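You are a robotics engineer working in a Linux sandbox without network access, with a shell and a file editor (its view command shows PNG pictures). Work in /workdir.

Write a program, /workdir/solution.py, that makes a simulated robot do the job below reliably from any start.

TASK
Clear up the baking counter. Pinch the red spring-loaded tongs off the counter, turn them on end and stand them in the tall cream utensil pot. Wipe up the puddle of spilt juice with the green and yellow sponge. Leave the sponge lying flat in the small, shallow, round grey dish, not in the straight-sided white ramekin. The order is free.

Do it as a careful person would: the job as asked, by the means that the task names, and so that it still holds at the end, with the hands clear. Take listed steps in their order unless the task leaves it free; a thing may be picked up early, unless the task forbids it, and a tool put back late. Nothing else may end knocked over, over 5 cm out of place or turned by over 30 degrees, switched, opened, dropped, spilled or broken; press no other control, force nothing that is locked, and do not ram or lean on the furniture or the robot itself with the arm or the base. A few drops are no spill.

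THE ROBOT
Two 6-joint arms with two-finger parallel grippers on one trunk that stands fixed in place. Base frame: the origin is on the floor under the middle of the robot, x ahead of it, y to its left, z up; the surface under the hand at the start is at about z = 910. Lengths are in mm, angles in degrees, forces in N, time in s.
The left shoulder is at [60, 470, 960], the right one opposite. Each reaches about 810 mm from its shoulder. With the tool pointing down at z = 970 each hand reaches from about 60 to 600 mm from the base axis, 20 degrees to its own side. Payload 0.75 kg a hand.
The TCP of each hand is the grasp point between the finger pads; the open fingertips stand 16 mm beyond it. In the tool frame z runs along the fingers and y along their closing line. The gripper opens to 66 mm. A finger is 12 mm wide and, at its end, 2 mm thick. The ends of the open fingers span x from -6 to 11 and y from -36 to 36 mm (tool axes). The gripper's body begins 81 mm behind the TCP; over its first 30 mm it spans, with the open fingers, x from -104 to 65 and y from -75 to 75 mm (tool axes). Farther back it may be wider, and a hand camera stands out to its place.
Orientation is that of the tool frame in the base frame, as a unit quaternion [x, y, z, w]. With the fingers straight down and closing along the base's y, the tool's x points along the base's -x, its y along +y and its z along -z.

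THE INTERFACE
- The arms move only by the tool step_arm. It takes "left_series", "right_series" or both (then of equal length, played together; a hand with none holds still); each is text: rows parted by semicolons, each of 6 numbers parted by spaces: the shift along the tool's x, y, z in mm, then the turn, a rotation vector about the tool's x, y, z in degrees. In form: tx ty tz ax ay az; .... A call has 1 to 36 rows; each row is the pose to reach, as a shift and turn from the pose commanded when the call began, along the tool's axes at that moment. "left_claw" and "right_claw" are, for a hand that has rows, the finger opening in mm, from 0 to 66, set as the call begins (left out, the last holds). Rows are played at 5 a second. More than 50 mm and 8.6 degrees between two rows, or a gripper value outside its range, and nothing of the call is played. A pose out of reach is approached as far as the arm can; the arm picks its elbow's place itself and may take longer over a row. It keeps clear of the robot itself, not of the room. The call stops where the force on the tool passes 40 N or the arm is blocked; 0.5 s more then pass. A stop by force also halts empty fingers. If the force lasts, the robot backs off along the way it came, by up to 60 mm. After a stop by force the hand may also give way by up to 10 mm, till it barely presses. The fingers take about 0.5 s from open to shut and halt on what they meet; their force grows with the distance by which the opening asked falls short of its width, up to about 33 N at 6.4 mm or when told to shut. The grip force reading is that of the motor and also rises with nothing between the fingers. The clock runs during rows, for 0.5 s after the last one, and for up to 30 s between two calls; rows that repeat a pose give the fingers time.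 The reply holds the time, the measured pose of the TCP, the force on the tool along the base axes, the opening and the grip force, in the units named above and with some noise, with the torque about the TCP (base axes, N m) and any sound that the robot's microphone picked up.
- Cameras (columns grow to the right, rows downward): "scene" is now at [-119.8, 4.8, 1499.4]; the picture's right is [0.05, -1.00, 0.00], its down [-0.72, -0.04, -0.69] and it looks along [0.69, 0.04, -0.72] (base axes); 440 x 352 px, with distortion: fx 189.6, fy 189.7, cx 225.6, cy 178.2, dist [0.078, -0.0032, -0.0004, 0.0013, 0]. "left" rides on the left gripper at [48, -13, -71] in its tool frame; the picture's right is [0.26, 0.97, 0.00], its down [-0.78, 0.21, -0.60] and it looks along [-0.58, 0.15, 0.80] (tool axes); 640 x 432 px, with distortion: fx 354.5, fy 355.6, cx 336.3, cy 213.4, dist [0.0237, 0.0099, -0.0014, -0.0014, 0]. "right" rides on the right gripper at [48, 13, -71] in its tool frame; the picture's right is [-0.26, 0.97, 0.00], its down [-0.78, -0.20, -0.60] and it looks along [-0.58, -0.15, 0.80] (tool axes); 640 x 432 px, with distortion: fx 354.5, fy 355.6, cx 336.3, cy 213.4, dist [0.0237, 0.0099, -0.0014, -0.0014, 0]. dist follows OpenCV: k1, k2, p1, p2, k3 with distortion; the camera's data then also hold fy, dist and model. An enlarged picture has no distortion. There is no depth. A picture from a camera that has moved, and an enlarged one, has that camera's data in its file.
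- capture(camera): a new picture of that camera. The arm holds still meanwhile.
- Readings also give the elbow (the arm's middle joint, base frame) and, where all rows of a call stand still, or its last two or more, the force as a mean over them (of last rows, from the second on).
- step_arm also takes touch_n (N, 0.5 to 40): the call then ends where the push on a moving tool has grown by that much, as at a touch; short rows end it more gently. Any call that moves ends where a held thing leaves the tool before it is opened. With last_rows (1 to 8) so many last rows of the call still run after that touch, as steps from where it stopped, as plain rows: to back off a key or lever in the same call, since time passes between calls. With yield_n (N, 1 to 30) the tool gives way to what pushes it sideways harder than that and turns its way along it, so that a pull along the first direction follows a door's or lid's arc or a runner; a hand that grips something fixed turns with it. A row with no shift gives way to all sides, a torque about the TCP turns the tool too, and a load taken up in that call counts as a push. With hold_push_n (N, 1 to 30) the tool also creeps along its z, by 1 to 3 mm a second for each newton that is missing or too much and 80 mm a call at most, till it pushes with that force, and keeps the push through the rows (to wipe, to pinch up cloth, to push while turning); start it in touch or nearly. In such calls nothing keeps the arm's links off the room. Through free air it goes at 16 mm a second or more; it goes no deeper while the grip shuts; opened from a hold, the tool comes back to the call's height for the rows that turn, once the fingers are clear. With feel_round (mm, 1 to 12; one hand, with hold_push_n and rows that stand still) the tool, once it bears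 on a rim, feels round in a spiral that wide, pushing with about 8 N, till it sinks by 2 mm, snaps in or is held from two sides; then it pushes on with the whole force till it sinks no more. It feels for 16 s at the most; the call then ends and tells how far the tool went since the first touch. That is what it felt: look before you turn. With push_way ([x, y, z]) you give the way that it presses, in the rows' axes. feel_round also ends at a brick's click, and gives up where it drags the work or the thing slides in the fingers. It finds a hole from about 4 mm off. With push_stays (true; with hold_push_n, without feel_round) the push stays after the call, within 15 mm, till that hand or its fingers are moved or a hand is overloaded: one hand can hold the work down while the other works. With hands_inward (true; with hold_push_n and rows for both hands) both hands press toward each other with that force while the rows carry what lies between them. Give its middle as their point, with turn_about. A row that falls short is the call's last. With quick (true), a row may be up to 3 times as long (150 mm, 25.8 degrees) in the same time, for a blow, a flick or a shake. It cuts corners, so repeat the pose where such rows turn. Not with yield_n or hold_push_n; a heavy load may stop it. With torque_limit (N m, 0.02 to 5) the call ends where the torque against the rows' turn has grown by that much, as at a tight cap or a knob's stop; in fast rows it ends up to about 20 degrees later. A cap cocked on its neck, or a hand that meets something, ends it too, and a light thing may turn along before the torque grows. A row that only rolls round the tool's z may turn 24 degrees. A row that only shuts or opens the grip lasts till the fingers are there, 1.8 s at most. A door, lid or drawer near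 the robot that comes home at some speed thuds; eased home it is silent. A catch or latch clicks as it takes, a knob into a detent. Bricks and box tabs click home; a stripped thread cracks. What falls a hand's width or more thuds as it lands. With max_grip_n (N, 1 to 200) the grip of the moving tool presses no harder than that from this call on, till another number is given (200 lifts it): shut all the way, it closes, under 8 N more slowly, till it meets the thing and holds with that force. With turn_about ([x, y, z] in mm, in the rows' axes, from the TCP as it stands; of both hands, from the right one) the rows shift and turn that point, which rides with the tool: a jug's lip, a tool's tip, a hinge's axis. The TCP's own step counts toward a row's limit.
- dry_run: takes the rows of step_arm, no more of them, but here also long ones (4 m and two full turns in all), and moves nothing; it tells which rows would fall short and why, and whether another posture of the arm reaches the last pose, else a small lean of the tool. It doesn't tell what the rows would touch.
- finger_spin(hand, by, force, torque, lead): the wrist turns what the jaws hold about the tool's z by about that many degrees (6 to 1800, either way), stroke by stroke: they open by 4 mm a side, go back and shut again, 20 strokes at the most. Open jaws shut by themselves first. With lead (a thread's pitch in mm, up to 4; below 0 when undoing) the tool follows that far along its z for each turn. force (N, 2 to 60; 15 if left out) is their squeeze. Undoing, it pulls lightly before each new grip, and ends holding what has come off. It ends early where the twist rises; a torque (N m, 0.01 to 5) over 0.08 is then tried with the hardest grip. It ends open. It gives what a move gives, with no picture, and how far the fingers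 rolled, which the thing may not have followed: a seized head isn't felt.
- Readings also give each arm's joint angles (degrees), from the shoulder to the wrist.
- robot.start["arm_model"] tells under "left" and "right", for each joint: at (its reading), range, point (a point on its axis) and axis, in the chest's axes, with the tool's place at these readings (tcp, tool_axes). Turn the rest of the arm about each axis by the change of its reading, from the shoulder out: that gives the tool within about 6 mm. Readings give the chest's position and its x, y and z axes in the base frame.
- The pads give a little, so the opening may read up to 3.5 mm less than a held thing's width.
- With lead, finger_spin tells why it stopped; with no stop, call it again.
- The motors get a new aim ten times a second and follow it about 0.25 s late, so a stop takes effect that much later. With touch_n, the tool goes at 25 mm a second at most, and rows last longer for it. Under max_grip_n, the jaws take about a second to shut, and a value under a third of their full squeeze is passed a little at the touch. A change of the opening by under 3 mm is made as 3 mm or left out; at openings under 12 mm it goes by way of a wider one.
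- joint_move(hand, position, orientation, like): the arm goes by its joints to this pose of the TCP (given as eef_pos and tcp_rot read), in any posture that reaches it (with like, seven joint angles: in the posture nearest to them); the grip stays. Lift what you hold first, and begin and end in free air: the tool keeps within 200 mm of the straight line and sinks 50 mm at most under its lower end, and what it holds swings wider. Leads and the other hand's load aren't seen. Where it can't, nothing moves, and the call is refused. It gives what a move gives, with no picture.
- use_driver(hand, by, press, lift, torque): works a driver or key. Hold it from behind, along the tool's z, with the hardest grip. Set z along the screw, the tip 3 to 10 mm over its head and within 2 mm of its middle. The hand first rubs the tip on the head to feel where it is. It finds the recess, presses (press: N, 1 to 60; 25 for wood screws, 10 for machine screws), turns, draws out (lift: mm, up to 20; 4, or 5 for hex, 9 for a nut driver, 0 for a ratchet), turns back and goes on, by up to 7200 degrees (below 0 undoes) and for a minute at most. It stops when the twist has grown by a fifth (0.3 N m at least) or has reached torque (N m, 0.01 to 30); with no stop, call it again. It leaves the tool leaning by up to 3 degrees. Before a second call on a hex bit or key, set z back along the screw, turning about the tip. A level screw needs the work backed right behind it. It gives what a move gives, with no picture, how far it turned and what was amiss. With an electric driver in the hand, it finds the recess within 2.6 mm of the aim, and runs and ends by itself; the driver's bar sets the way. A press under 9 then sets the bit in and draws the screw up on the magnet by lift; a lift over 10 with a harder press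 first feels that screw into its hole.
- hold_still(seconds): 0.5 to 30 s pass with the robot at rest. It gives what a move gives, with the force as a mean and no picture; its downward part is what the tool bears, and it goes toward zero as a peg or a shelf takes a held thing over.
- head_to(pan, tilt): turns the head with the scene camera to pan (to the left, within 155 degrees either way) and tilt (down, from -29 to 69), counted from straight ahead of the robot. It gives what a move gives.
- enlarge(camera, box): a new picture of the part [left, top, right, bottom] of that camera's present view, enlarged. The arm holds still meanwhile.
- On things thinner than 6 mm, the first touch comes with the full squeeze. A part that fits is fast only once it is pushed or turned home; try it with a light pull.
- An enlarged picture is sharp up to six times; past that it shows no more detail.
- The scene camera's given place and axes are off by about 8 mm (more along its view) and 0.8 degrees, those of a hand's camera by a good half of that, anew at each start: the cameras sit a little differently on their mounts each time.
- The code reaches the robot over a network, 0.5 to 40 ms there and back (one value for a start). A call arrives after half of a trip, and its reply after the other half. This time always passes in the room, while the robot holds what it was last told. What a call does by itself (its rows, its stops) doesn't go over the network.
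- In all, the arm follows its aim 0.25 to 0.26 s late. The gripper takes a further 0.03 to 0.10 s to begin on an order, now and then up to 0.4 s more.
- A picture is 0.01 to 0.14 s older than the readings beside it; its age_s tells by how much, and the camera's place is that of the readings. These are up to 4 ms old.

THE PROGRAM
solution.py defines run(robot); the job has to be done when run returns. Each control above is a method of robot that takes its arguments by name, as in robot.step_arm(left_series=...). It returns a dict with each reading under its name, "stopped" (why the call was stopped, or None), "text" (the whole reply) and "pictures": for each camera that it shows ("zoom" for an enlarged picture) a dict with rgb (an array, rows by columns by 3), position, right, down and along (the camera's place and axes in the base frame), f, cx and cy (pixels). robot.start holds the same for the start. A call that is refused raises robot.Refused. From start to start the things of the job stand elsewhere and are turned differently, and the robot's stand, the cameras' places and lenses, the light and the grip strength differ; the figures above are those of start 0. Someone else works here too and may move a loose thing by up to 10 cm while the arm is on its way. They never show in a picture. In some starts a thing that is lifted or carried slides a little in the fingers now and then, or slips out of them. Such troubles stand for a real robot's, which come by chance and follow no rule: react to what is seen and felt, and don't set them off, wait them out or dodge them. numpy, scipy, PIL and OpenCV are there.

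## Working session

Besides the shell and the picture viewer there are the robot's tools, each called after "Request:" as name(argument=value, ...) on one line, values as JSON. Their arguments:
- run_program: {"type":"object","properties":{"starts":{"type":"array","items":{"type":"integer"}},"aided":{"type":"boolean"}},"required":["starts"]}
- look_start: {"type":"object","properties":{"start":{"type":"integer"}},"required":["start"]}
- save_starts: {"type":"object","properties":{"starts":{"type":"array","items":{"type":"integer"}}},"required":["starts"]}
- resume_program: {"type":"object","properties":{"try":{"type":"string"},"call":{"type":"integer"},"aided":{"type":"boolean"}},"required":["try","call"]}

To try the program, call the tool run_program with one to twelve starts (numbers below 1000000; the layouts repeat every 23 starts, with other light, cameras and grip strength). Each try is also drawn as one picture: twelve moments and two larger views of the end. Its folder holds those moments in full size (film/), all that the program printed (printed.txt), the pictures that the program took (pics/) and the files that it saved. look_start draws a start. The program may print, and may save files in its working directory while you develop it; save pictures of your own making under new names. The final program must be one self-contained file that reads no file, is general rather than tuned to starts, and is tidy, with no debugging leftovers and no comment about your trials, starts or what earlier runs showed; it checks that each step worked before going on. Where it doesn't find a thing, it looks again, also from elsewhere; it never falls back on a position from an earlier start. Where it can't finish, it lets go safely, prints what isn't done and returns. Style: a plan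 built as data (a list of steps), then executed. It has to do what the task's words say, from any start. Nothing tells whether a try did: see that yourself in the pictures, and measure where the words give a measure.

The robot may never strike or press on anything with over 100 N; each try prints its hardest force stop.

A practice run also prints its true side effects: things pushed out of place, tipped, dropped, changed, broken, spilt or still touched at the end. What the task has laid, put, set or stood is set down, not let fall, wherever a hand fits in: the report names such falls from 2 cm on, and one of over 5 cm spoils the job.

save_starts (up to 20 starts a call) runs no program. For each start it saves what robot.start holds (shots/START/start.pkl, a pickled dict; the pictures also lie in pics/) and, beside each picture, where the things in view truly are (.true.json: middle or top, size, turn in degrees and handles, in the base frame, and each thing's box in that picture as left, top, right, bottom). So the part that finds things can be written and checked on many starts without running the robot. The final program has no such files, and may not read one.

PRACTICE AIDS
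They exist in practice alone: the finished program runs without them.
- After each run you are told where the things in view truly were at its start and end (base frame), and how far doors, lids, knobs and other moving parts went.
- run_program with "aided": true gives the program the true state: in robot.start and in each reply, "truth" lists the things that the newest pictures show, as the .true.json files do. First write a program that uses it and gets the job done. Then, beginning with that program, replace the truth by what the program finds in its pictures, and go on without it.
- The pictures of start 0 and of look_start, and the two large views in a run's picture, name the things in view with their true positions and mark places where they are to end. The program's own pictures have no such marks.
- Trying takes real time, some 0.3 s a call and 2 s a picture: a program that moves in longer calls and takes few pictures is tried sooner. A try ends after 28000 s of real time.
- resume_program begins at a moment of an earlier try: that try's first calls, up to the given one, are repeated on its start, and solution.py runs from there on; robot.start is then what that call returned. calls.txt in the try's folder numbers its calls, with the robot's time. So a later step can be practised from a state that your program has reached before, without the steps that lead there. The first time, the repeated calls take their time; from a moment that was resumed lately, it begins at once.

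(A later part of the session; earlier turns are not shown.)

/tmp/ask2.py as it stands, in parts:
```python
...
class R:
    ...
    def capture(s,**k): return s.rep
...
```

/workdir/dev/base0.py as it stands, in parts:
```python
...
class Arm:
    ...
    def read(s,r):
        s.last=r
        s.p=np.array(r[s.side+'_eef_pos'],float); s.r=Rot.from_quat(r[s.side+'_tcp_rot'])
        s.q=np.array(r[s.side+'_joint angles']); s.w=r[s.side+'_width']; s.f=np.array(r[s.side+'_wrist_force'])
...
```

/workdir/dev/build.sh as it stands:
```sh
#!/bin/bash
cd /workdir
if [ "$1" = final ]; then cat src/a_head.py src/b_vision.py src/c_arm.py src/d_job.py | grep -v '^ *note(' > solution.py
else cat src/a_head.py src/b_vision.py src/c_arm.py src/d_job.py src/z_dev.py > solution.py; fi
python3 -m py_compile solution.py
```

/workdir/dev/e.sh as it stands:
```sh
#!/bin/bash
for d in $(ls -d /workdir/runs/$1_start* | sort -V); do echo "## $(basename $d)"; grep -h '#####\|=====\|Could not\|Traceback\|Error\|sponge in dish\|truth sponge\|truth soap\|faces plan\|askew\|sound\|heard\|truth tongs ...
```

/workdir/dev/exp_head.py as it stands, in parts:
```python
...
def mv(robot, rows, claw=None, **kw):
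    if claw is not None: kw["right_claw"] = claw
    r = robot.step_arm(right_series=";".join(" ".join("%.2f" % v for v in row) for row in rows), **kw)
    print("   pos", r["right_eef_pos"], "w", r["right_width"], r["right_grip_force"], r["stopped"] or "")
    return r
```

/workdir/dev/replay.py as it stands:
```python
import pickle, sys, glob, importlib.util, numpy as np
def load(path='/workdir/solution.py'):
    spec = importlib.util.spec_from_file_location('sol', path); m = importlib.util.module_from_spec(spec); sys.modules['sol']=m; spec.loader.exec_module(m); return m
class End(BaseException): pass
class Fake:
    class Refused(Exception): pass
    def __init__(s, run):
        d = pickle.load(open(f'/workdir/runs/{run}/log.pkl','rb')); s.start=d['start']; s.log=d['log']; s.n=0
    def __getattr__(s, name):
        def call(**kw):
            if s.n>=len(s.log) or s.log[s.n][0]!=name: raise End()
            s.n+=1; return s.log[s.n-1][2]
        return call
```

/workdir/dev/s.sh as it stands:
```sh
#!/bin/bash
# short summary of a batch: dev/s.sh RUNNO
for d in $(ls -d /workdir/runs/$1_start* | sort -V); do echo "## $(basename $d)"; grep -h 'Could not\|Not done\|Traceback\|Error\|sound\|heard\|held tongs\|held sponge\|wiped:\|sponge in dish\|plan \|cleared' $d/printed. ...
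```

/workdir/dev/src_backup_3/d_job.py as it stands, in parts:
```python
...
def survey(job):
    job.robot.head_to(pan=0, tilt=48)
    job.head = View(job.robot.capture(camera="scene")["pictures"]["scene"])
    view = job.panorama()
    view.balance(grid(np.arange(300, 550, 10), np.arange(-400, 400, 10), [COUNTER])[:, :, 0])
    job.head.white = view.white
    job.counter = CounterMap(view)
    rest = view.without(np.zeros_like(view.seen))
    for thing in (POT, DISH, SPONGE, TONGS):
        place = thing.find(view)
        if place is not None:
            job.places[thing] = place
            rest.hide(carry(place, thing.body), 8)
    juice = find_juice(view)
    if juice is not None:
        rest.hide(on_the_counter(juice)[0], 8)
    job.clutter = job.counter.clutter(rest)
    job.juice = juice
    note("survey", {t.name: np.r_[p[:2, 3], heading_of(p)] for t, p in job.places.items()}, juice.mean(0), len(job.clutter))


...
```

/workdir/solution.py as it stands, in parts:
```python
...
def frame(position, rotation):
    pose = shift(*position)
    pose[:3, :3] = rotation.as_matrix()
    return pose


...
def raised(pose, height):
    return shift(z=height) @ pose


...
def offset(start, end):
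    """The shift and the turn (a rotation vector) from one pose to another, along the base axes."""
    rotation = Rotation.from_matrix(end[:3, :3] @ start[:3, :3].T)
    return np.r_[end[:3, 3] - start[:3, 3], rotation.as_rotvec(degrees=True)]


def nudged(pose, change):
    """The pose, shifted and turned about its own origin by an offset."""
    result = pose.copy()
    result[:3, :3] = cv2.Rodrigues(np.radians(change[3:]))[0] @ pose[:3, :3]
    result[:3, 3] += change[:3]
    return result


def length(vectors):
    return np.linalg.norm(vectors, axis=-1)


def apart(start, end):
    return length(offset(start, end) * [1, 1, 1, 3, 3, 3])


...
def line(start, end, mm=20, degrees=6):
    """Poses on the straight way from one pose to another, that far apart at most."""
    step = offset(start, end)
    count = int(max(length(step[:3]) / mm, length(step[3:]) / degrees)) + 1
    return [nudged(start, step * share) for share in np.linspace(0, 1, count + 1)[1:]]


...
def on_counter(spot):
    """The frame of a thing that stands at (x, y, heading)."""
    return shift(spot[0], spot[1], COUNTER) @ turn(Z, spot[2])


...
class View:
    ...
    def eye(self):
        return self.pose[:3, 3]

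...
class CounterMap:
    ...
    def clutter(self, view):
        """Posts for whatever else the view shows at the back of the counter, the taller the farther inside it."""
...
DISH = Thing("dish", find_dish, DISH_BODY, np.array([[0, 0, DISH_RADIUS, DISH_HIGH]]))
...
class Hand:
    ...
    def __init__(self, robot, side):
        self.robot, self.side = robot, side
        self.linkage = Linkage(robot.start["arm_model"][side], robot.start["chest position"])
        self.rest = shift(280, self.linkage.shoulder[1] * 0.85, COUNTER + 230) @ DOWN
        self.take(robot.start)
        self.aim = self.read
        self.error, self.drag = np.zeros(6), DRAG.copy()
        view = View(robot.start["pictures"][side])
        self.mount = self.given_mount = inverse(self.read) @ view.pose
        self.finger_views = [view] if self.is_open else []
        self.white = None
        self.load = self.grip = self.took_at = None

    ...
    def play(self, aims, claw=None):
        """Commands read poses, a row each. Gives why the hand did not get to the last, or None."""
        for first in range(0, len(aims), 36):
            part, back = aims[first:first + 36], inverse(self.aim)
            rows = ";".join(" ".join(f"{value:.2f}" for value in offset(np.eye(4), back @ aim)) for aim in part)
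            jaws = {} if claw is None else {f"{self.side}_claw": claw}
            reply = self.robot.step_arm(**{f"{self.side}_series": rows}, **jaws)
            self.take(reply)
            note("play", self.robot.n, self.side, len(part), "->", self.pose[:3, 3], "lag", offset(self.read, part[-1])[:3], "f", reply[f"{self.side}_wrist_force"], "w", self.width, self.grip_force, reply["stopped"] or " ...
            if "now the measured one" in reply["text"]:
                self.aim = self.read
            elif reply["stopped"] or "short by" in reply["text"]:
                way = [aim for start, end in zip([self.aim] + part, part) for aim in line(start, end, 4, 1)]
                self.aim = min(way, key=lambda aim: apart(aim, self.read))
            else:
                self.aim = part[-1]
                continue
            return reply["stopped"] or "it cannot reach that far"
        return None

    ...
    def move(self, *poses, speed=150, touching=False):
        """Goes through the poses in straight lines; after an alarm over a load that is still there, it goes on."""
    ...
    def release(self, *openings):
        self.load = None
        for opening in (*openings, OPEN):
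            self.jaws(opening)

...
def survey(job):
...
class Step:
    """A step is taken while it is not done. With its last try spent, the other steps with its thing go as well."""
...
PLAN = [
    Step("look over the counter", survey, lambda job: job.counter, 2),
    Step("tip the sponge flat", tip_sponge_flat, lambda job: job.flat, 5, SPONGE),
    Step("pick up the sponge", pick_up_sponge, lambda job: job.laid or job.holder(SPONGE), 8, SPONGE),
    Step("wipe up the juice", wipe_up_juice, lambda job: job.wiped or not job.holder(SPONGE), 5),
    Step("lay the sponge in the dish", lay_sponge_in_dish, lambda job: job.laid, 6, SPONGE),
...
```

Request:
run_program(starts=[32,33,34,35,36,37,38,39], aided=true)

```text
start 32: the program ran to its end; ended at 135 s after 102 calls; force stops 0; side effects: none; picture: runs/036_start32/film.png
truly, at the start (base frame, mm): tongs middle [312.0, 183.0, 925.0], turned -144.0 degrees; utensil pot middle [376.0, 14.0, 975.0], turned -89.0 degrees; sponge middle [439.0, -106.0, 926.0]; soap dish middle [384.0, -257.0, 926.0], turned -84.0 degrees; egg steamer lid middle [426.0, -630.0, 1024.0], turned to -0.0 degrees (shut 0.0, open 95.0); egg steamer switch middle [327.0, -618.0, 937.0], turned to 0.0 degrees (shut 0.0, open 16.0); egg steamer middle [431.0, -630.0, 949.0], turned -90.0 degrees; orange half middle [575.0, -425.0, 931.0], turned -90.0 degrees; stand mixer beater middle [660.0, 450.0, 1041.0], turned to 0.0 degrees (shut 0.0, open 180.0); mixer bowl middle [660.0, 432.0, 1026.0], turned -90.0 degrees; orange half middle [595.0, -345.0, 931.0], turned -90.0 degrees; flat plate middle [605.0, -390.0, 912.0], turned -90.0 degrees; juice glass middle [630.0, -560.0, 953.0], turned -90.0 degrees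; orange half middle [650.0, -400.0, 931.0], turned -90.0 degrees; egg middle [568.0, -212.0, 934.0], turned -176.0 degrees; stand mixer head middle [741.0, 450.0, 1196.0], turned to -0.0 degrees (shut 0.0, open 50.0)
truly, at the end (base frame, mm): tongs middle [364.0, 47.0, 1048.0], turned -86.0 degrees; utensil pot middle [376.0, 14.0, 975.0], turned -89.0 degrees; sponge middle [382.0, -257.0, 958.0]; soap dish middle [384.0, -257.0, 926.0], turned -84.0 degrees; egg steamer switch middle [327.0, -618.0, 937.0], turned to 0.0 degrees (shut 0.0, open 16.0); egg steamer lid middle [426.0, -630.0, 1024.0], turned to -0.0 degrees (shut 0.0, open 95.0); egg steamer middle [431.0, -630.0, 949.0], turned -90.0 degrees; orange half middle [575.0, -425.0, 931.0], turned -90.0 degrees; orange half middle [595.0, -345.0, 931.0], turned -90.0 degrees; egg middle [568.0, -212.0, 934.0], turned -176.0 degrees; flat plate middle [605.0, -390.0, 912.0], turned -90.0 degrees; stand mixer beater middle [660.0, 450.0, 1041.0], turned to 0.0 degrees (shut 0.0, open 180.0); mixer bowl middle [660.0, 432.0, 1026.0], turned -90.0 degrees; scone ring drawer middle [457.0, -290.0, 755.0], slid to 0.0 (shut 0.0, open 359.0); egg middle [567.0, -155.0, 934.0], turned 147.0 degrees; orange half middle [650.0, -400.0, 931.0], turned -90.0 degrees
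truly, parts that move: egg steamer lid turns from 0 (shut) to 95 (open) degrees: -0 at the start, -0 to -0 on the way, -0 at the end; egg steamer switch turns from 0 (shut) to 16 (open) degrees: 0 at the start, 0 to 0 on the way, 0 at the end; stand mixer beater turns from 0 (shut) to 180 (open) degrees: 0 at the start, 0 to 0 on the way, 0 at the end; stand mixer head turns from 0 (shut) to 50 (open) degrees: -0 at the start, -0 to -0 on the way, -0 at the end; kitchen scale tare button slides from 0 (shut) to 2 (open) mm: -0 at the start, -0 to -0 on the way, -0 at the end; scone ring drawer slides from 0 (shut) to 359 (open) mm: 0 at the start, 0 to 0 on the way, 0 at the end; utensil drawer slides from 0 (shut) to 359 (open) mm: 0 at the start, 0 to 0 on the way, 0 at the end

start 33: the program ran to its end; ended at 134 s after 105 calls; force stops 0; side effects: none; picture: runs/036_start33/film.png
truly, at the start (base frame, mm): tongs middle [492.0, 370.0, 925.0], turned 4.0 degrees; utensil pot middle [482.0, 44.0, 975.0], turned 16.0 degrees; sponge middle [549.0, -139.0, 926.0]; soap dish middle [450.0, -395.0, 926.0], turned -128.0 degrees; egg steamer switch middle [427.0, -618.0, 937.0], turned to 0.0 degrees (shut 0.0, open 16.0); egg steamer lid middle [526.0, -630.0, 1024.0], turned to -0.0 degrees (shut 0.0, open 95.0); egg steamer middle [531.0, -630.0, 949.0], turned -90.0 degrees; orange half middle [675.0, -425.0, 931.0], turned -90.0 degrees
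truly, at the end (base frame, mm): tongs middle [469.0, 44.0, 1049.0], turned -158.0 degrees; utensil pot middle [482.0, 44.0, 975.0], turned 16.0 degrees; sponge middle [451.0, -386.0, 958.0]; soap dish middle [450.0, -395.0, 926.0], turned -128.0 degrees; egg steamer switch middle [427.0, -618.0, 937.0], turned to 0.0 degrees (shut 0.0, open 16.0); egg steamer lid middle [526.0, -630.0, 1024.0], turned to -0.0 degrees (shut 0.0, open 95.0); egg steamer middle [531.0, -630.0, 949.0], turned -90.0 degrees
truly, parts that move: egg steamer switch turns from 0 (shut) to 16 (open) degrees: 0 at the start, 0 to 0 on the way, 0 at the end; egg steamer lid turns from 0 (shut) to 95 (open) degrees: -0 at the start, -0 to -0 on the way, -0 at the end; kitchen scale tare button slides from 0 (shut) to 2 (open) mm: -0 at the start, -0 to -0 on the way, -0 at the end; scone ring drawer slides from 0 (shut) to 359 (open) mm: 0 at the start, 0 to 0 on the way, 0 at the end; tea towel drawer slides from 0 (shut) to 359 (open) mm: 0 at the start, 0 to 0 on the way, 0 at the end; utensil drawer slides from 0 (shut) to 359 (open) mm: 0 at the start, 0 to 0 on the way, 0 at the end; stand mixer beater turns from 0 (shut) to 180 (open) degrees: 0 at the start, 0 to 0 on the way, 0 at the end; stand mixer head turns from 0 (shut) to 50 (open) degrees: -0 at the start, -0 to -0 on the way, -0 at the end

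start 34: the program ran to its end; ended at 126 s after 102 calls; force stops 0; side effects: none; picture: runs/036_start34/film.png
truly, at the start (base frame, mm): tongs middle [342.0, 331.0, 925.0], turned -81.0 degrees; utensil pot middle [430.0, 5.0, 975.0], turned 82.0 degrees; sponge middle [406.0, -222.0, 926.0]; soap dish middle [373.0, -324.0, 926.0], turned -106.0 degrees; egg steamer lid middle [426.0, -630.0, 1024.0], turned to -0.0 degrees (shut 0.0, open 95.0); egg steamer switch middle [327.0, -618.0, 937.0], turned to 0.0 degrees (shut 0.0, open 16.0); egg steamer middle [431.0, -630.0, 949.0], turned -90.0 degrees; orange half middle [575.0, -425.0, 931.0], turned -90.0 degrees; stand mixer beater middle [660.0, 450.0, 1041.0], turned to 0.0 degrees (shut 0.0, open 180.0); mixer bowl middle [660.0, 432.0, 1026.0], turned -90.0 degrees; orange half middle [595.0, -345.0, 931.0], turned -90.0 degrees; flat plate middle [605.0, -390.0, 912.0], turned -90.0 degrees; juice glass middle [630.0, -560.0, 953.0], turned -90.0 degrees; orange half middle [650.0, -400.0, 931.0], turned -90.0 degrees; egg middle [568.0, -212.0, 934.0], turned -176.0 degrees; stand mixer head middle [741.0, 450.0, 1196.0], turned to -0.0 degrees (shut 0.0, open 50.0)
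truly, at the end (base frame, mm): tongs middle [416.0, 43.0, 1047.0], turned -94.0 degrees; utensil pot middle [430.0, 5.0, 975.0], turned 82.0 degrees; sponge middle [375.0, -325.0, 958.0]; soap dish middle [373.0, -324.0, 926.0], turned -106.0 degrees; egg steamer lid middle [426.0, -630.0, 1024.0], turned to -0.0 degrees (shut 0.0, open 95.0); egg steamer switch middle [327.0, -618.0, 937.0], turned to 0.0 degrees (shut 0.0, open 16.0); egg steamer middle [431.0, -630.0, 949.0], turned -90.0 degrees; orange half middle [575.0, -425.0, 931.0], turned -90.0 degrees; orange half middle [595.0, -345.0, 931.0], turned -90.0 degrees; flat plate middle [605.0, -390.0, 912.0], turned -90.0 degrees; stand mixer beater middle [660.0, 450.0, 1041.0], turned to 0.0 degrees (shut 0.0, open 180.0); mixer bowl middle [660.0, 432.0, 1026.0], turned -90.0 degrees; egg middle [568.0, -212.0, 934.0], turned -176.0 degrees; orange half middle [650.0, -400.0, 931.0], turned -90.0 degrees; kitchen scale tare button middle [544.0, 115.0, 929.0], slid to -0.0 (shut 0.0, open 2.0); juice glass middle [630.0, -560.0, 953.0], turned -90.0 degrees
truly, parts that move: egg steamer lid turns from 0 (shut) to 95 (open) degrees: -0 at the start, -0 to -0 on the way, -0 at the end; egg steamer switch turns from 0 (shut) to 16 (open) degrees: 0 at the start, 0 to 0 on the way, 0 at the end; stand mixer beater turns from 0 (shut) to 180 (open) degrees: 0 at the start, 0 to 0 on the way, 0 at the end; stand mixer head turns from 0 (shut) to 50 (open) degrees: -0 at the start, -0 to -0 on the way, -0 at the end; scone ring drawer slides from 0 (shut) to 359 (open) mm: 0 at the start, 0 to 0 on the way, 0 at the end; tea towel drawer slides from 0 (shut) to 359 (open) mm: 0 at the start, 0 to 0 on the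 way, 0 at the end; utensil drawer slides from 0 (shut) to 359 (open) mm: 0 at the start, 0 to 0 on the way, 0 at the end; kitchen scale tare button slides from 0 (shut) to 2 (open) mm: -0 at the start, -0 to -0 on the way, -0 at the end

start 35: the program ran to its end; ended at 128 s after 110 calls; force stops 0; side effects: none; picture: runs/036_start35/film.png
truly, at the start (base frame, mm): tongs middle [310.0, 276.0, 924.0], turned 41.0 degrees; utensil pot middle [343.0, -12.0, 975.0], turned -3.0 degrees; sponge middle [470.0, -151.0, 926.0]; soap dish middle [446.0, -268.0, 926.0], turned -174.0 degrees; egg steamer lid middle [426.0, -630.0, 1024.0], turned to -0.0 degrees (shut 0.0, open 95.0); egg steamer switch middle [327.0, -618.0, 937.0], turned to 0.0 degrees (shut 0.0, open 16.0); egg steamer middle [431.0, -630.0, 949.0], turned -90.0 degrees; orange half middle [575.0, -425.0, 931.0], turned -90.0 degrees; stand mixer beater middle [660.0, 450.0, 1041.0], turned to 0.0 degrees (shut 0.0, open 180.0); mixer bowl middle [660.0, 432.0, 1026.0], turned -90.0 degrees; orange half middle [595.0, -345.0, 931.0], turned -90.0 degrees; flat plate middle [605.0, -390.0, 912.0], turned -90.0 degrees; juice glass middle [630.0, -560.0, 953.0], turned -90.0 degrees; orange half middle [650.0, -400.0, 931.0], turned -90.0 degrees; egg middle [568.0, -212.0, 934.0], turned -176.0 degrees; stand mixer head middle [741.0, 450.0, 1196.0], turned to -0.0 degrees (shut 0.0, open 50.0)
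truly, at the end (base frame, mm): tongs middle [328.0, -12.0, 1049.0], turned -168.0 degrees; utensil pot middle [343.0, -12.0, 975.0], turned -3.0 degrees; sponge middle [382.0, -289.0, 958.0]; soap dish middle [385.0, -291.0, 926.0], turned -176.0 degrees; egg steamer switch middle [327.0, -618.0, 937.0], turned to 0.0 degrees (shut 0.0, open 16.0); egg steamer lid middle [426.0, -630.0, 1024.0], turned to -0.0 degrees (shut 0.0, open 95.0); egg steamer middle [431.0, -630.0, 949.0], turned -90.0 degrees; orange half middle [575.0, -425.0, 931.0], turned -90.0 degrees; orange half middle [595.0, -345.0, 931.0], turned -90.0 degrees; flat plate middle [605.0, -390.0, 912.0], turned -90.0 degrees; stand mixer beater middle [660.0, 450.0, 1041.0], turned to 0.0 degrees (shut 0.0, open 180.0); egg middle [568.0, -212.0, 934.0], turned -176.0 degrees; mixer bowl middle [660.0, 432.0, 1026.0], turned -90.0 degrees; orange half middle [650.0, -400.0, 931.0], turned -90.0 degrees; juice glass middle [630.0, -560.0, 953.0], turned -90.0 degrees; scone ring drawer middle [457.0, -290.0, 755.0], slid to 0.0 (shut 0.0, open 359.0)
truly, parts that move: egg steamer lid turns from 0 (shut) to 95 (open) degrees: -0 at the start, -0 to -0 on the way, -0 at the end; egg steamer switch turns from 0 (shut) to 16 (open) degrees: 0 at the start, 0 to 0 on the way, 0 at the end; stand mixer beater turns from 0 (shut) to 180 (open) degrees: 0 at the start, 0 to 0 on the way, 0 at the end; stand mixer head turns from 0 (shut) to 50 (open) degrees: -0 at the start, -0 to -0 on the way, -0 at the end; scone ring drawer slides from 0 (shut) to 359 (open) mm: 0 at the start, 0 to 0 on the way, 0 at the end; kitchen scale tare button slides from 0 (shut) to 2 (open) mm: -0 at the start, -0 to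 -0 on the way, -0 at the end; utensil drawer slides from 0 (shut) to 359 (open) mm: 0 at the start, 0 to 0 on the way, 0 at the end

start 36: the program ran to its end; ended at 130 s after 105 calls; force stops 0; side effects: none; picture: runs/036_start36/film.png
truly, at the start (base frame, mm): tongs middle [465.0, 302.0, 925.0], turned 113.0 degrees; utensil pot middle [463.0, -14.0, 975.0], turned -82.0 degrees; sponge middle [550.0, -197.0, 926.0]; soap dish middle [410.0, -344.0, 926.0], turned 129.0 degrees; egg steamer switch middle [427.0, -668.0, 937.0], turned to 0.0 degrees (shut 0.0, open 16.0); egg steamer lid middle [526.0, -680.0, 1024.0], turned to -0.0 degrees (shut 0.0, open 95.0); egg steamer middle [531.0, -680.0, 949.0], turned -90.0 degrees; orange half middle [675.0, -475.0, 931.0], turned -90.0 degrees
truly, at the end (base frame, mm): tongs middle [450.0, 22.0, 1048.0], turned -90.0 degrees; utensil pot middle [463.0, -14.0, 975.0], turned -82.0 degrees; sponge middle [409.0, -340.0, 958.0]; soap dish middle [410.0, -344.0, 926.0], turned 129.0 degrees; egg steamer switch middle [427.0, -668.0, 937.0], turned to 0.0 degrees (shut 0.0, open 16.0); egg steamer lid middle [526.0, -680.0, 1024.0], turned to -0.0 degrees (shut 0.0, open 95.0); egg steamer middle [531.0, -680.0, 949.0], turned -90.0 degrees
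truly, parts that move: egg steamer switch turns from 0 (shut) to 16 (open) degrees: 0 at the start, 0 to 0 on the way, 0 at the end; egg steamer lid turns from 0 (shut) to 95 (open) degrees: -0 at the start, -0 to -0 on the way, -0 at the end; scone ring drawer slides from 0 (shut) to 359 (open) mm: 0 at the start, 0 to 0 on the way, 0 at the end; kitchen scale tare button slides from 0 (shut) to 2 (open) mm: -0 at the start, -0 to -0 on the way, -0 at the end; tea towel drawer slides from 0 (shut) to 359 (open) mm: 0 at the start, 0 to 0 on the way, 0 at the end; utensil drawer slides from 0 (shut) to 359 (open) mm: 0 at the start, 0 to 0 on the way, 0 at the end; stand mixer beater turns from 0 (shut) to 180 (open) degrees: 0 at the start, 0 to 0 on the way, 0 at the end; stand mixer head turns from 0 (shut) to 50 (open) degrees: -0 at the start, -0 to -0 on the way, -0 at the end

start 37: the program ran to its end; ended at 123 s after 102 calls; force stops 0; side effects: none; picture: runs/036_start37/film.png
truly, at the start (base frame, mm): tongs middle [385.0, 236.0, 925.0], turned 97.0 degrees; utensil pot middle [408.0, -45.0, 975.0], turned 5.0 degrees; sponge middle [471.0, -189.0, 926.0]; soap dish middle [395.0, -329.0, 926.0], turned -70.0 degrees; stand mixer beater middle [660.0, 400.0, 1041.0], turned to 0.0 degrees (shut 0.0, open 180.0); mixer bowl middle [660.0, 382.0, 1026.0], turned -90.0 degrees; egg middle [567.0, -205.0, 934.0], turned 147.0 degrees; egg middle [568.0, -262.0, 934.0], turned -176.0 degrees; lard tub middle [650.0, 610.0, 928.0], turned -90.0 degrees; egg dish middle [585.0, -231.0, 921.0], turned -90.0 degrees; stand mixer head middle [741.0, 400.0, 1196.0], turned to -0.0 degrees (shut 0.0, open 50.0)
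truly, at the end (base frame, mm): tongs middle [399.0, -45.0, 1049.0], turned 145.0 degrees; utensil pot middle [408.0, -45.0, 975.0], turned 5.0 degrees; sponge middle [395.0, -329.0, 958.0]; soap dish middle [395.0, -329.0, 926.0], turned -70.0 degrees; egg steamer lid middle [426.0, -680.0, 1024.0], turned to -0.0 degrees (shut 0.0, open 95.0); egg steamer switch middle [327.0, -668.0, 937.0], turned to 0.0 degrees (shut 0.0, open 16.0); orange half middle [575.0, -475.0, 931.0], turned -90.0 degrees; egg steamer middle [431.0, -680.0, 949.0], turned -90.0 degrees; orange half middle [595.0, -395.0, 931.0], turned -90.0 degrees; egg middle [568.0, -262.0, 934.0], turned -176.0 degrees; stand mixer beater middle [660.0, 400.0, 1041.0], turned to 0.0 degrees (shut 0.0, open 180.0); flat plate middle [605.0, -440.0, 912.0], turned -90.0 degrees; mixer bowl middle [660.0, 382.0, 1026.0], turned -90.0 degrees; egg middle [567.0, -205.0, 934.0], turned 147.0 degrees; egg dish middle [585.0, -231.0, 921.0], turned -90.0 degrees; egg middle [618.0, -265.0, 934.0], turned 158.0 degrees
truly, parts that move: stand mixer beater turns from 0 (shut) to 180 (open) degrees: 0 at the start, 0 to 0 on the way, 0 at the end; stand mixer head turns from 0 (shut) to 50 (open) degrees: -0 at the start, -0 to -0 on the way, -0 at the end; scone ring drawer slides from 0 (shut) to 359 (open) mm: 0 at the start, 0 to 0 on the way, 0 at the end; kitchen scale tare button slides from 0 (shut) to 2 (open) mm: -0 at the start, -0 to -0 on the way, -0 at the end; tea towel drawer slides from 0 (shut) to 359 (open) mm: 0 at the start, 0 to 0 on the way, 0 at the end; egg steamer switch turns from 0 (shut) to 16 (open) degrees: 0 at the start, 0 to 0 on the way, 0 at the end; egg steamer lid turns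 from 0 (shut) to 95 (open) degrees: -0 at the start, -0 to -0 on the way, -0 at the end; utensil drawer slides from 0 (shut) to 359 (open) mm: 0 at the start, 0 to 0 on the way, 0 at the end

start 38: the program ran to its end; ended at 137 s after 113 calls; force stops 0; side effects: none; picture: runs/036_start38/film.png
truly, at the start (base frame, mm): tongs middle [386.0, 321.0, 925.0], turned 128.0 degrees; utensil pot middle [348.0, 105.0, 975.0], turned 70.0 degrees; sponge middle [452.0, -125.0, 926.0]; soap dish middle [448.0, -339.0, 926.0], turned -164.0 degrees; egg steamer lid middle [426.0, -580.0, 1024.0], turned to -0.0 degrees (shut 0.0, open 95.0); egg steamer switch middle [327.0, -568.0, 937.0], turned to 0.0 degrees (shut 0.0, open 16.0); egg steamer middle [431.0, -580.0, 949.0], turned -90.0 degrees; orange half middle [575.0, -375.0, 931.0], turned -90.0 degrees; stand mixer beater middle [660.0, 500.0, 1041.0], turned to 0.0 degrees (shut 0.0, open 180.0); mixer bowl middle [660.0, 482.0, 1026.0], turned -90.0 degrees; juice glass middle [630.0, -510.0, 953.0], turned -90.0 degrees; flat plate middle [605.0, -340.0, 912.0], turned -90.0 degrees; orange half middle [595.0, -295.0, 931.0], turned -90.0 degrees; orange half middle [650.0, -350.0, 931.0], turned -90.0 degrees; stand mixer head middle [741.0, 500.0, 1196.0], turned to -0.0 degrees (shut 0.0, open 50.0)
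truly, at the end (base frame, mm): tongs middle [322.0, 135.0, 1048.0], turned -58.0 degrees; utensil pot middle [348.0, 105.0, 975.0], turned 70.0 degrees; sponge middle [449.0, -338.0, 958.0]; soap dish middle [448.0, -339.0, 926.0], turned -164.0 degrees; egg steamer switch middle [327.0, -568.0, 937.0], turned to 0.0 degrees (shut 0.0, open 16.0); egg steamer lid middle [426.0, -580.0, 1024.0], turned to -0.0 degrees (shut 0.0, open 95.0); egg steamer middle [431.0, -580.0, 949.0], turned -90.0 degrees; orange half middle [575.0, -375.0, 931.0], turned -90.0 degrees; orange half middle [595.0, -295.0, 931.0], turned -90.0 degrees; kitchen scale tare button middle [544.0, 165.0, 929.0], slid to -0.0 (shut 0.0, open 2.0); flat plate middle [605.0, -340.0, 912.0], turned -90.0 degrees; stand mixer beater middle [660.0, 500.0, 1041.0], turned to 0.0 degrees (shut 0.0, open 180.0); mixer bowl middle [660.0, 482.0, 1026.0], turned -90.0 degrees; utensil drawer middle [457.0, 320.0, 755.0], slid to 0.0 (shut 0.0, open 359.0); juice glass middle [630.0, -510.0, 953.0], turned -90.0 degrees; egg middle [568.0, -162.0, 934.0], turned -176.0 degrees
truly, parts that move: egg steamer lid turns from 0 (shut) to 95 (open) degrees: -0 at the start, -0 to -0 on the way, -0 at the end; egg steamer switch turns from 0 (shut) to 16 (open) degrees: 0 at the start, 0 to 0 on the way, 0 at the end; stand mixer beater turns from 0 (shut) to 180 (open) degrees: 0 at the start, 0 to 0 on the way, 0 at the end; stand mixer head turns from 0 (shut) to 50 (open) degrees: -0 at the start, -0 to -0 on the way, -0 at the end; scone ring drawer slides from 0 (shut) to 359 (open) mm: 0 at the start, 0 to 0 on the way, 0 at the end; kitchen scale tare button slides from 0 (shut) to 2 (open) mm: -0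 at the start, -0 to -0 on the way, -0 at the end; utensil drawer slides from 0 (shut) to 359 (open) mm: 0 at the start, 0 to 0 on the way, 0 at the end

start 39: the program ran to its end; ended at 146 s after 123 calls; force stops 0; side effects: none; picture: runs/036_start39/film.png
truly, at the start (base frame, mm): tongs middle [371.0, 273.0, 925.0], turned -21.0 degrees; utensil pot middle [377.0, 97.0, 975.0], turned -69.0 degrees; sponge middle [450.0, -70.0, 926.0]; soap dish middle [307.0, -319.0, 926.0], turned 45.0 degrees; egg steamer lid middle [426.0, -580.0, 1024.0], turned to -0.0 degrees (shut 0.0, open 95.0); egg steamer switch middle [327.0, -568.0, 937.0], turned to 0.0 degrees (shut 0.0, open 16.0); egg steamer middle [431.0, -580.0, 949.0], turned -90.0 degrees; orange half middle [575.0, -375.0, 931.0], turned -90.0 degrees; stand mixer beater middle [660.0, 500.0, 1041.0], turned to 0.0 degrees (shut 0.0, open 180.0); mixer bowl middle [660.0, 482.0, 1026.0], turned -90.0 degrees; juice glass middle [630.0, -510.0, 953.0], turned -90.0 degrees; flat plate middle [605.0, -340.0, 912.0], turned -90.0 degrees; orange half middle [595.0, -295.0, 931.0], turned -90.0 degrees; orange half middle [650.0, -350.0, 931.0], turned -90.0 degrees; stand mixer head middle [741.0, 500.0, 1196.0], turned to -0.0 degrees (shut 0.0, open 50.0)
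truly, at the end (base frame, mm): tongs middle [366.0, 85.0, 1049.0], turned 125.0 degrees; utensil pot middle [377.0, 97.0, 975.0], turned -69.0 degrees; sponge middle [365.0, -388.0, 957.0]; soap dish middle [373.0, -395.0, 926.0], turned 51.0 degrees; egg steamer lid middle [426.0, -580.0, 1024.0], turned to -0.0 degrees (shut 0.0, open 95.0); egg steamer switch middle [327.0, -568.0, 937.0], turned to 0.0 degrees (shut 0.0, open 16.0); egg steamer middle [431.0, -580.0, 949.0], turned -90.0 degrees; orange half middle [575.0, -375.0, 931.0], turned -90.0 degrees; orange half middle [595.0, -295.0, 931.0], turned -90.0 degrees; kitchen scale tare button middle [544.0, 165.0, 929.0], slid to -0.0 (shut 0.0, open 2.0); flat plate middle [605.0, -340.0, 912.0], turned -90.0 degrees; stand mixer beater middle [660.0, 500.0, 1041.0], turned to 0.0 degrees (shut 0.0, open 180.0); mixer bowl middle [660.0, 482.0, 1026.0], turned -90.0 degrees; juice glass middle [630.0, -510.0, 953.0], turned -90.0 degrees; utensil drawer middle [457.0, 320.0, 755.0], slid to 0.0 (shut 0.0, open 359.0); orange half middle [650.0, -350.0, 931.0], turned -90.0 degrees
truly, parts that move: egg steamer lid turns from 0 (shut) to 95 (open) degrees: -0 at the start, -0 to -0 on the way, -0 at the end; egg steamer switch turns from 0 (shut) to 16 (open) degrees: 0 at the start, 0 to 0 on the way, 0 at the end; stand mixer beater turns from 0 (shut) to 180 (open) degrees: 0 at the start, 0 to 0 on the way, 0 at the end; stand mixer head turns from 0 (shut) to 50 (open) degrees: -0 at the start, -0 to -0 on the way, -0 at the end; scone ring drawer slides from 0 (shut) to 359 (open) mm: 0 at the start, 0 to 0 on the way, 0 at the end; kitchen scale tare button slides from 0 (shut) to 2 (open) mm: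 -0 at the start, -0 to -0 on the way, -0 at the end; utensil drawer slides from 0 (shut) to 359 (open) mm: 0 at the start, 0 to 0 on the way, 0 at the end
```

```bash
cd /workdir && bash dev/s.sh 036 90; echo; bash dev/e.sh 036 | grep -A1 'start39'
```

```text
## 036_start32
sponge plan (180, 10, 1)|wiped: wet 0.0 paler None|wiped: wet 0.0 paler [0.6 1.2 2.2]| held sponge [-1.4 1.9 -2.3] 0.75|sponge in dish [-0.2 -1. ]|tongs plan left 0 15| held tongs [ 12. -14. -4.5] 0.88| held tongs [-4. 2. 0.] 0.89|The counter is cleared.|
## 036_start33
sponge plan (180, 15, -1)|wiped: wet 0.0 paler None|wiped: wet 0.0 paler [0.3 1.2 2.1]| held sponge [-9.3 -3.3 -7.7] 0.5|sponge in dish [ 0.4 -8.4]|tongs plan left 0 15| held tongs [-11. -5. -4.] 0.83|The counter is cleared.|
## 036_start34
sponge plan (0, 0, -1)|wiped: wet 0.0 paler None|wiped: wet 0.0 paler [0.4 1.2 2.2]| held sponge [-2.2 -2.8 -0.4] 0.77|sponge in dish [-2.9 0.8]|tongs plan left 0 15| held tongs [-12. 3. 2.] 0.79|The counter is cleared.|
## 036_start35
sponge plan (180, 15, -1)|wiped: wet 0.0 paler None|wiped: wet 0.0 paler [0.3 1.3 2.5]| held sponge [-2.8 2.4 -4.1] 0.75| held sponge [-0.4 0.5 -0.7] 0.75|sponge in dish [-2. -2.8]|tongs plan left 0 15| held tongs [ 12. -10. 0.] 0.85| held tongs [0. 0. 0.] 0.87|The counter is cleared.|
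## 036_start36
sponge plan (180, 5, 1)|wiped: wet 0.0 paler None|wiped: wet 0.0 paler [0.6 1.4 2.3]| held sponge [-4.2 0.9 -4.7] 0.81|sponge in dish [-4.1 -1.7]|tongs plan left 0 8| held tongs [11. -4. 0.5] 0.81|The counter is cleared.|
## 036_start37
sponge plan (180, 5, 1)|wiped: wet 0.0 paler None|wiped: wet 0.0 paler [1. 1.6 2.2]| held sponge [-3.6 1.7 -4.5] 0.81|sponge in dish [-0.5 -0.2]|tongs plan left 0 15| held tongs [ 6. -5. -6.] 0.74|The counter is cleared.|
## 036_start38
sponge plan (180, 0, 1)|wiped: wet 0.0 paler None|wiped: wet 0.0 paler [0.6 1.3 2.1]| held sponge [-2.8 -5.2 0.3] 0.74|sponge in dish [-1.4 2.6]|tongs plan left 0 8|tongs plan left 0 15| held tongs [ 27. -17. 2.] 0.89| held tongs [-6. 3. 0.] 0.87|The counter is cleared.|
## 036_start39
sponge plan (180, 5, 1)|wiped: wet 0.0 paler None|wiped: wet 0.0 paler [0.7 1.8 3.1]| held sponge [-7.4 5.7 -9.3] 0.8| held sponge [ 3.5 10.5 -4.4] 0.62|sponge in dish [-13.1 5.7]|sponge in dish [2.9 5. ]|tongs plan left 0 15| held tongs [-15. -1. -1.] 0.81|The counter is cleared.|

## 036_start39
look over counter| #2 tongs [371, 273, 925] -21 0 None [910, 940]| #2 utensil pot [377, 97, 975] -69 0 None [910, 1040]| #2 sponge [450, -70, 926] top 942| #2 soap dish [307, -319, 926] 45 0 None [910, 941]|pick up sponge|wipe up juice| #20 sponge [460, -67, 944] top 962| #34 sponge [428, -82, 973] top 991| #49 sponge [429, -81, 962] top 980|lay sponge in dish| #52 sponge [299, -312, 973] top 992| #52 soap dish [337, -360, 926] 46 0 None [910, 941]| #54 sponge [296, -312, 1048] top 1067| #54 soap dish [361, -393, 926] 47 0 None [910, 941]| #56 sponge [267, -394, 1124] top 1146| #61 sponge [359, -373, 981] top 1001| #70 sponge [349, -388, 957] top 974|sponge in dish [-13.1 5.7]|push sponge to middle of dish| #85 sponge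 [365, -388, 957] top 973| #85 soap dish [373, -395, 926] 51 0 None [910, 941]|sponge in dish [2.9 5. ]|pinch tongs|turn tongs on end| #100 tongs [389, 99, 1218] 10 91 None [1081, 1355]|stand tongs in pot| #111 tongs [389, 105, 1051] -16 97 None [913, 1188]| #118 tongs [366, 85, 1049] 138 90 None [914, 1183]|clear hands and check work| #120 tongs [366, 85, 1049] 125 90 None [914, 1183]|The counter is cleared.|
```

View /workdir/runs/036_start39/film.png

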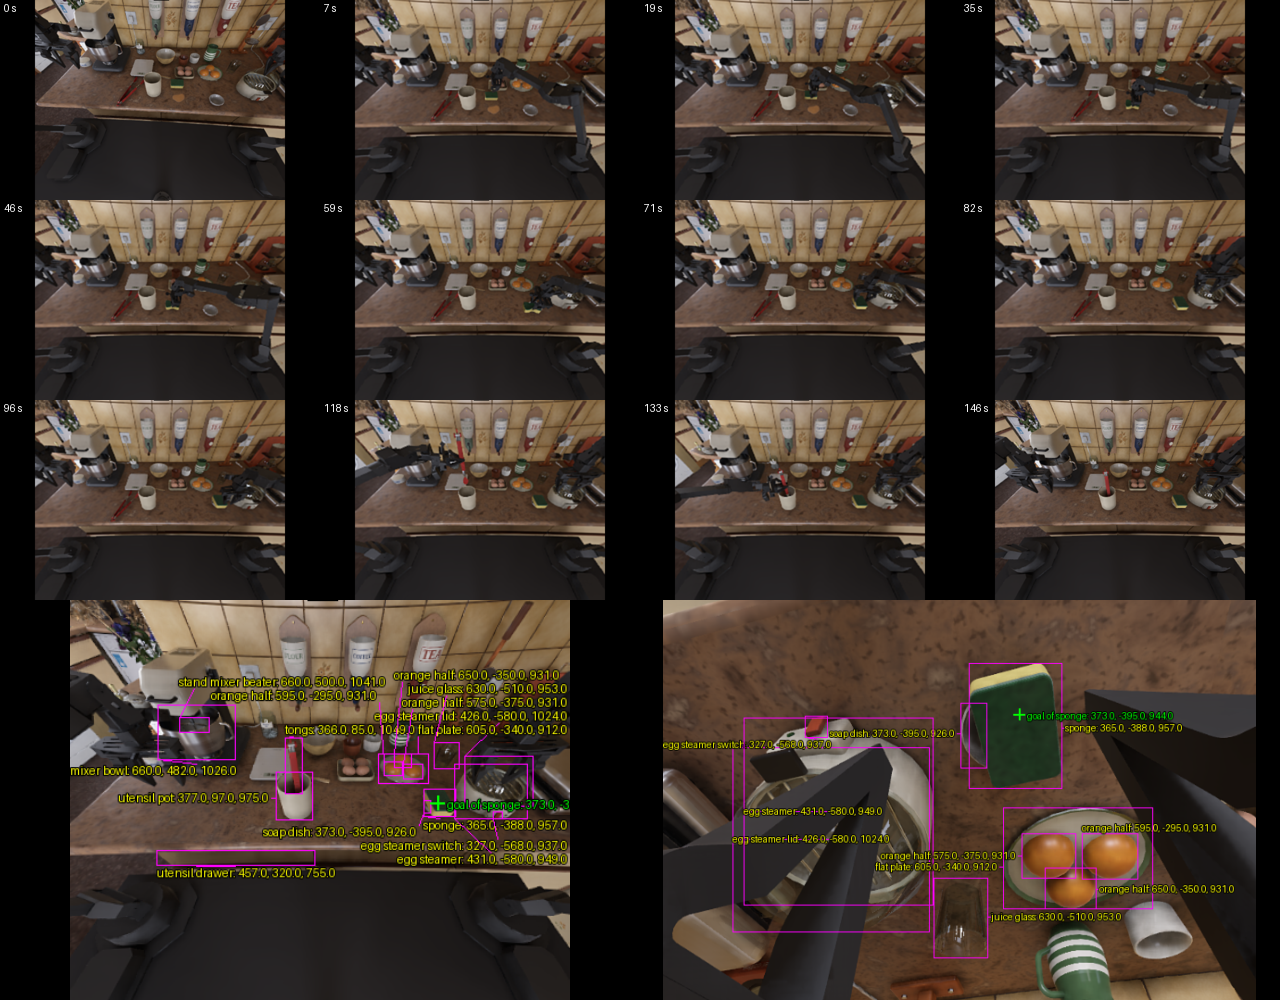

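```bash
cd /workdir && cat > dev/mk_resume.py <<'EOF'
import sys, pickle, subprocess, numpy as np
sys.path.insert(0,'/workdir/dev')
subprocess.run(['bash','/workdir/dev/build.sh'])
from replay import load
m = load()
table = {}
for spec in sys.argv[1:]:
    run, call = spec.split(':'); call = int(call)
    d = pickle.load(open(f'/workdir/runs/{run}/log.pkl','rb'))
    rd = lambda r, s: m.frame(r[f'{s}_eef_pos'], m.Rotation.from_quat(r[f'{s}_tcp_rot']))
    aims = {s: rd(d['start'], s) for s in ('left','right')}
    for name, kw, rep in d['log'][:call]:
        for s in aims:
            if name == 'step_arm' and f'{s}_series' in kw:
                rows = [np.array(r.split(), float) for r in kw[f'{s}_series'].split(';')]
                part = [aims[s] @ m.nudged(np.eye(4), r) for r in rows]
                if 'now the measured one' in rep['text']: aims[s] = rd(rep, s)
                elif rep['stopped'] or 'short by' in rep['text']:
                    way = [a for p, q in zip([aims[s]] + part, part) for a in m.line(p, q, 4, 1)]
                    aims[s] = min(way, key=lambda a: m.apart(a, rd(rep, s)))
                else: aims[s] = part[-1]
    rep = d['log'][call-1][2]
    print(spec, d['log'][call-1][0], rep['t'], rep['right_eef_pos'], rep['right_width'], m.offset(rd(rep,'right'), aims['right']), [ (t['name'], t['centre']) for t in rep.get('truth', []) if t['name'] in ('sponge','soap dish')])
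    table[tuple(rep['right_eef_pos'])] = dict(model=d['start']['arm_model'], chest=list(d['start']['chest position']), aims={s: a.tolist() for s, a in aims.items()})
open('/workdir/solution.py','a').write(f'''
TABLE = {table!r}
_run0 = _run
_Job = Job
def _run(robot):
    key = min(TABLE, key=lambda k: length(np.subtract(k, robot.start["right_eef_pos"])))
    data = TABLE[key]
    start = dict(robot.start); start["arm_model"] = data["model"]; start["chest position"] = data["chest"]
    start["pictures"] = {{s: robot.capture(camera=s)["pictures"][s] for s in ("left", "right")}}
    robot.start = start
    class J(_Job):
        def __init__(s, r):
            super().__init__(r)
            for h in s.hands: h.aim = np.array(data["aims"][h.side]); h.finger_views = []
            s.wiped = s.stood = True
            s.right.move(raised(s.right.pose, 20)); s.right.release(); s.right.move(s.right.rest)
    globals()["Job"] = J
    globals()["see_tongs_stand"] = lambda job: True
    _run0(robot)
''')
EOF
sed -i 's/juice.mean(0), len(job.clutter))/None if juice is None else juice.mean(0), len(job.clutter))/' src/d_job.py
python3 dev/mk_resume.py 029_start0:62 030_start0:57 030_start0:95 030_start13:47 030_start9:46 030_start9:56 032_start1:97 032_start18:64
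```

```text
Traceback (most recent call last):
  File "/workdir/dev/mk_resume.py", line 23, in <module>
    print(spec, d['log'][call-1][0], rep['t'], rep['right_eef_pos'], rep['right_width'], m.offset(rd(rep,'right'), aims['right']), [ (t['name'], t['centre']) for t in rep.get('truth', []) if t['name'] in ('sponge','soap dish')])
                                     ~~~^^^^^
KeyError: 't'
```

```bash
cd /workdir && sed -i "s/rep\['t'\], rep\['right_eef_pos'\], rep\['right_width'\], m.offset(rd(rep,'right'), aims\['right'\])/rep.get('right_eef_pos'), rep.get('right_width')/" dev/mk_resume.py && python3 - <<'EOF'
import pickle
for spec in "029_start0:62 030_start0:57 030_start0:95 030_start13:47 030_start9:46 030_start9:56 032_start1:97 032_start18:64".split():
    run, call = spec.split(':'); call=int(call)
    d = pickle.load(open(f'/workdir/runs/{run}/log.pkl','rb'))
    print(spec, len(d['log']))
    for i in range(call-3, min(call+3,len(d['log']))):
        n,kw,rep = d['log'][i]
        print('   ', i+1, n, rep.get('right_eef_pos'), rep.get('right_width'), [(t['name'], t['centre'], t.get('top_z')) for t in rep.get('truth', []) if t['name'] in ('sponge',)] if rep.get('pictures') else '')
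EOF
head -5 runs/029_start0/calls.txt | cut -c1-200
```

```text
029_start0:62 429
    60 capture None None [('sponge', [346.0, -202.0, 973.0], 1004.0)]
    61 step_arm [279.7, -389.1, 1141.5] 65.7 
    62 enlarge None None [('sponge', [415.0, -184.0, 942.0], 975.0)]
    63 enlarge None None [('sponge', [415.0, -184.0, 942.0], 975.0)]
    64 enlarge None None [('sponge', [415.0, -184.0, 942.0], 975.0)]
    65 enlarge None None [('sponge', [415.0, -184.0, 942.0], 975.0)]
030_start0:57 107
    55 enlarge None None [('sponge', [330.0, -255.0, 966.0], 1010.0)]
    56 step_arm [274.0, -444.4, 1086.9] 66.0 
    57 enlarge None None [('sponge', [330.0, -255.0, 966.0], 1010.0)]
    58 step_arm [345.3, -249.3, 1044.7] 66.0 
    59 capture None None [('sponge', [330.0, -255.0, 966.0], 1010.0)]
    60 enlarge None None [('sponge', [330.0, -255.0, 966.0], 1010.0)]
030_start0:95 107
    93 step_arm [366.4, -247.2, 1024.1] 65.7 
    94 step_arm [282.1, -387.2, 1134.6] 65.7 
    95 enlarge None None [('sponge', [370.0, -257.0, 943.0], 975.0)]
    96 step_arm [346.9, -245.2, 1066.5] 65.7 
    97 capture None None [('sponge', [370.0, -257.0, 943.0], 975.0)]
    98 enlarge None None [('sponge', [370.0, -257.0, 943.0], 975.0)]
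030_start13:47 56
    45 step_arm [412.0, -362.9, 1047.1] 65.5 
    46 capture None None [('sponge', [413.0, -351.0, 966.0], 1008.0)]
    47 enlarge None None [('sponge', [413.0, -351.0, 966.0], 1008.0)]
    48 step_arm [413.4, -361.7, 1046.1] 65.5 
    49 capture None None [('sponge', [413.0, -351.0, 966.0], 1008.0)]
    50 enlarge None None [('sponge', [413.0, -351.0, 966.0], 1008.0)]
030_start9:46 70
    44 step_arm [372.5, -259.5, 1024.3] 66.0 
    45 step_arm [260.0, -403.7, 1129.2] 66.0 
    46 enlarge None None [('sponge', [377.0, -259.0, 974.0], 1006.0)]
    47 step_arm [379.2, -265.4, 1062.6] 66.0 
    48 capture None None [('sponge', [377.0, -259.0, 974.0], 1006.0)]
    49 step_arm [379.9, -261.4, 1029.8] 66.0 
030_start9:56 70
    54 step_arm [432.7, -270.2, 1053.7] 66.0 
    55 step_arm [265.4, -402.9, 1132.9] 66.0 
    56 enlarge None None [('sponge', [459.0, -266.0, 942.0], 975.0)]
    57 enlarge None None [('sponge', [459.0, -266.0, 942.0], 975.0)]
    58 enlarge None None [('sponge', [459.0, -266.0, 942.0], 975.0)]
    59 enlarge None None [('sponge', [459.0, -266.0, 942.0], 975.0)]
032_start1:97 247
    95 capture None None [('sponge', [451.0, -251.0, 964.0], 1011.0)]
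    96 step_arm [290.7, -389.1, 1143.1] 65.5 
    97 enlarge None None [('sponge', [451.0, -251.0, 964.0], 1011.0)]
    98 enlarge None None [('sponge', [451.0, -251.0, 964.0], 1011.0)]
    99 enlarge None None [('sponge', [451.0, -251.0, 964.0], 1011.0)]
    100 enlarge None None [('sponge', [451.0, -251.0, 964.0], 1011.0)]
032_start18:64 372
    62 step_arm [366.3, -317.4, 1025.8] 66.0 
    63 step_arm [271.8, -393.0, 1138.2] 66.0 
    64 enlarge None None [('sponge', [310.0, -351.0, 943.0], 975.0)]
    65 enlarge None None [('sponge', [310.0, -351.0, 943.0], 975.0)]
    66 enlarge None None [('sponge', [310.0, -351.0, 943.0], 975.0)]
    67 enlarge None None [('sponge', [310.0, -351.0, 943.0], 975.0)]
1 1.1 s head_to
2 1.1 s capture
3 1.1 s enlarge
4 1.2 s enlarge
5 1.2 s enlarge
```

```bash
cd /workdir && python3 - <<'EOF'
s = open('dev/mk_resume.py').read()
s = s.replace("aims={s: a.tolist() for s, a in aims.items()})", "aims={s: a.tolist() for s, a in aims.items()}, truth={t['name']: t['centre'] for _, _, r in d['log'][:call+1] if r.get('pictures') for t in r.get('truth', []) if t['name'] in ('sponge', 'soap dish')})")
s = s.replace("    _run0(robot)\n", """    def survey2(job):
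        survey(job)
        for c in data["truth"].values(): job.clutter = job.clutter[length(job.clutter[:, :2] - c[:2]) > 100]
        if DISH not in job.places: job.places[DISH] = on_counter([*data["truth"]["soap dish"][:2], 0]); print("dish from truth")
        job.flat = False
    PLAN[0] = Step("look over the counter", survey2, lambda job: job.counter, 2)
    _run0(robot)
""")
open('dev/mk_resume.py','w').write(s)
EOF
python3 dev/mk_resume.py 029_start0:61 030_start0:56 030_start0:94 030_start13:45 030_start9:45 030_start9:55 032_start1:96 032_start18:63 | cut -c1-200; python3 -m py_compile solution.py
```

```text
029_start0:61 step_arm [279.7, -389.1, 1141.5] 65.7 [('sponge', [415.0, -184.0, 942.0]), ('soap dish', [358.0, -219.0, 926.0])]
030_start0:56 step_arm [274.0, -444.4, 1086.9] 66.0 [('sponge', [330.0, -255.0, 966.0]), ('soap dish', [331.0, -250.0, 926.0])]
030_start0:94 step_arm [282.1, -387.2, 1134.6] 65.7 [('sponge', [370.0, -257.0, 943.0]), ('soap dish', [310.0, -249.0, 926.0])]
030_start13:45 step_arm [412.0, -362.9, 1047.1] 65.5 [('sponge', [413.0, -351.0, 966.0]), ('soap dish', [409.0, -344.0, 926.0])]
030_start9:45 step_arm [260.0, -403.7, 1129.2] 66.0 [('sponge', [377.0, -259.0, 974.0]), ('soap dish', [394.0, -257.0, 926.0])]
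030_start9:55 step_arm [265.4, -402.9, 1132.9] 66.0 [('sponge', [459.0, -266.0, 942.0]), ('soap dish', [394.0, -257.0, 926.0])]
032_start1:96 step_arm [290.7, -389.1, 1143.1] 65.5 [('sponge', [451.0, -251.0, 964.0]), ('soap dish', [452.0, -260.0, 926.0])]
032_start18:63 step_arm [271.8, -393.0, 1138.2] 66.0 [('sponge', [310.0, -351.0, 943.0]), ('soap dish', [382.0, -276.0, 926.0])]
```

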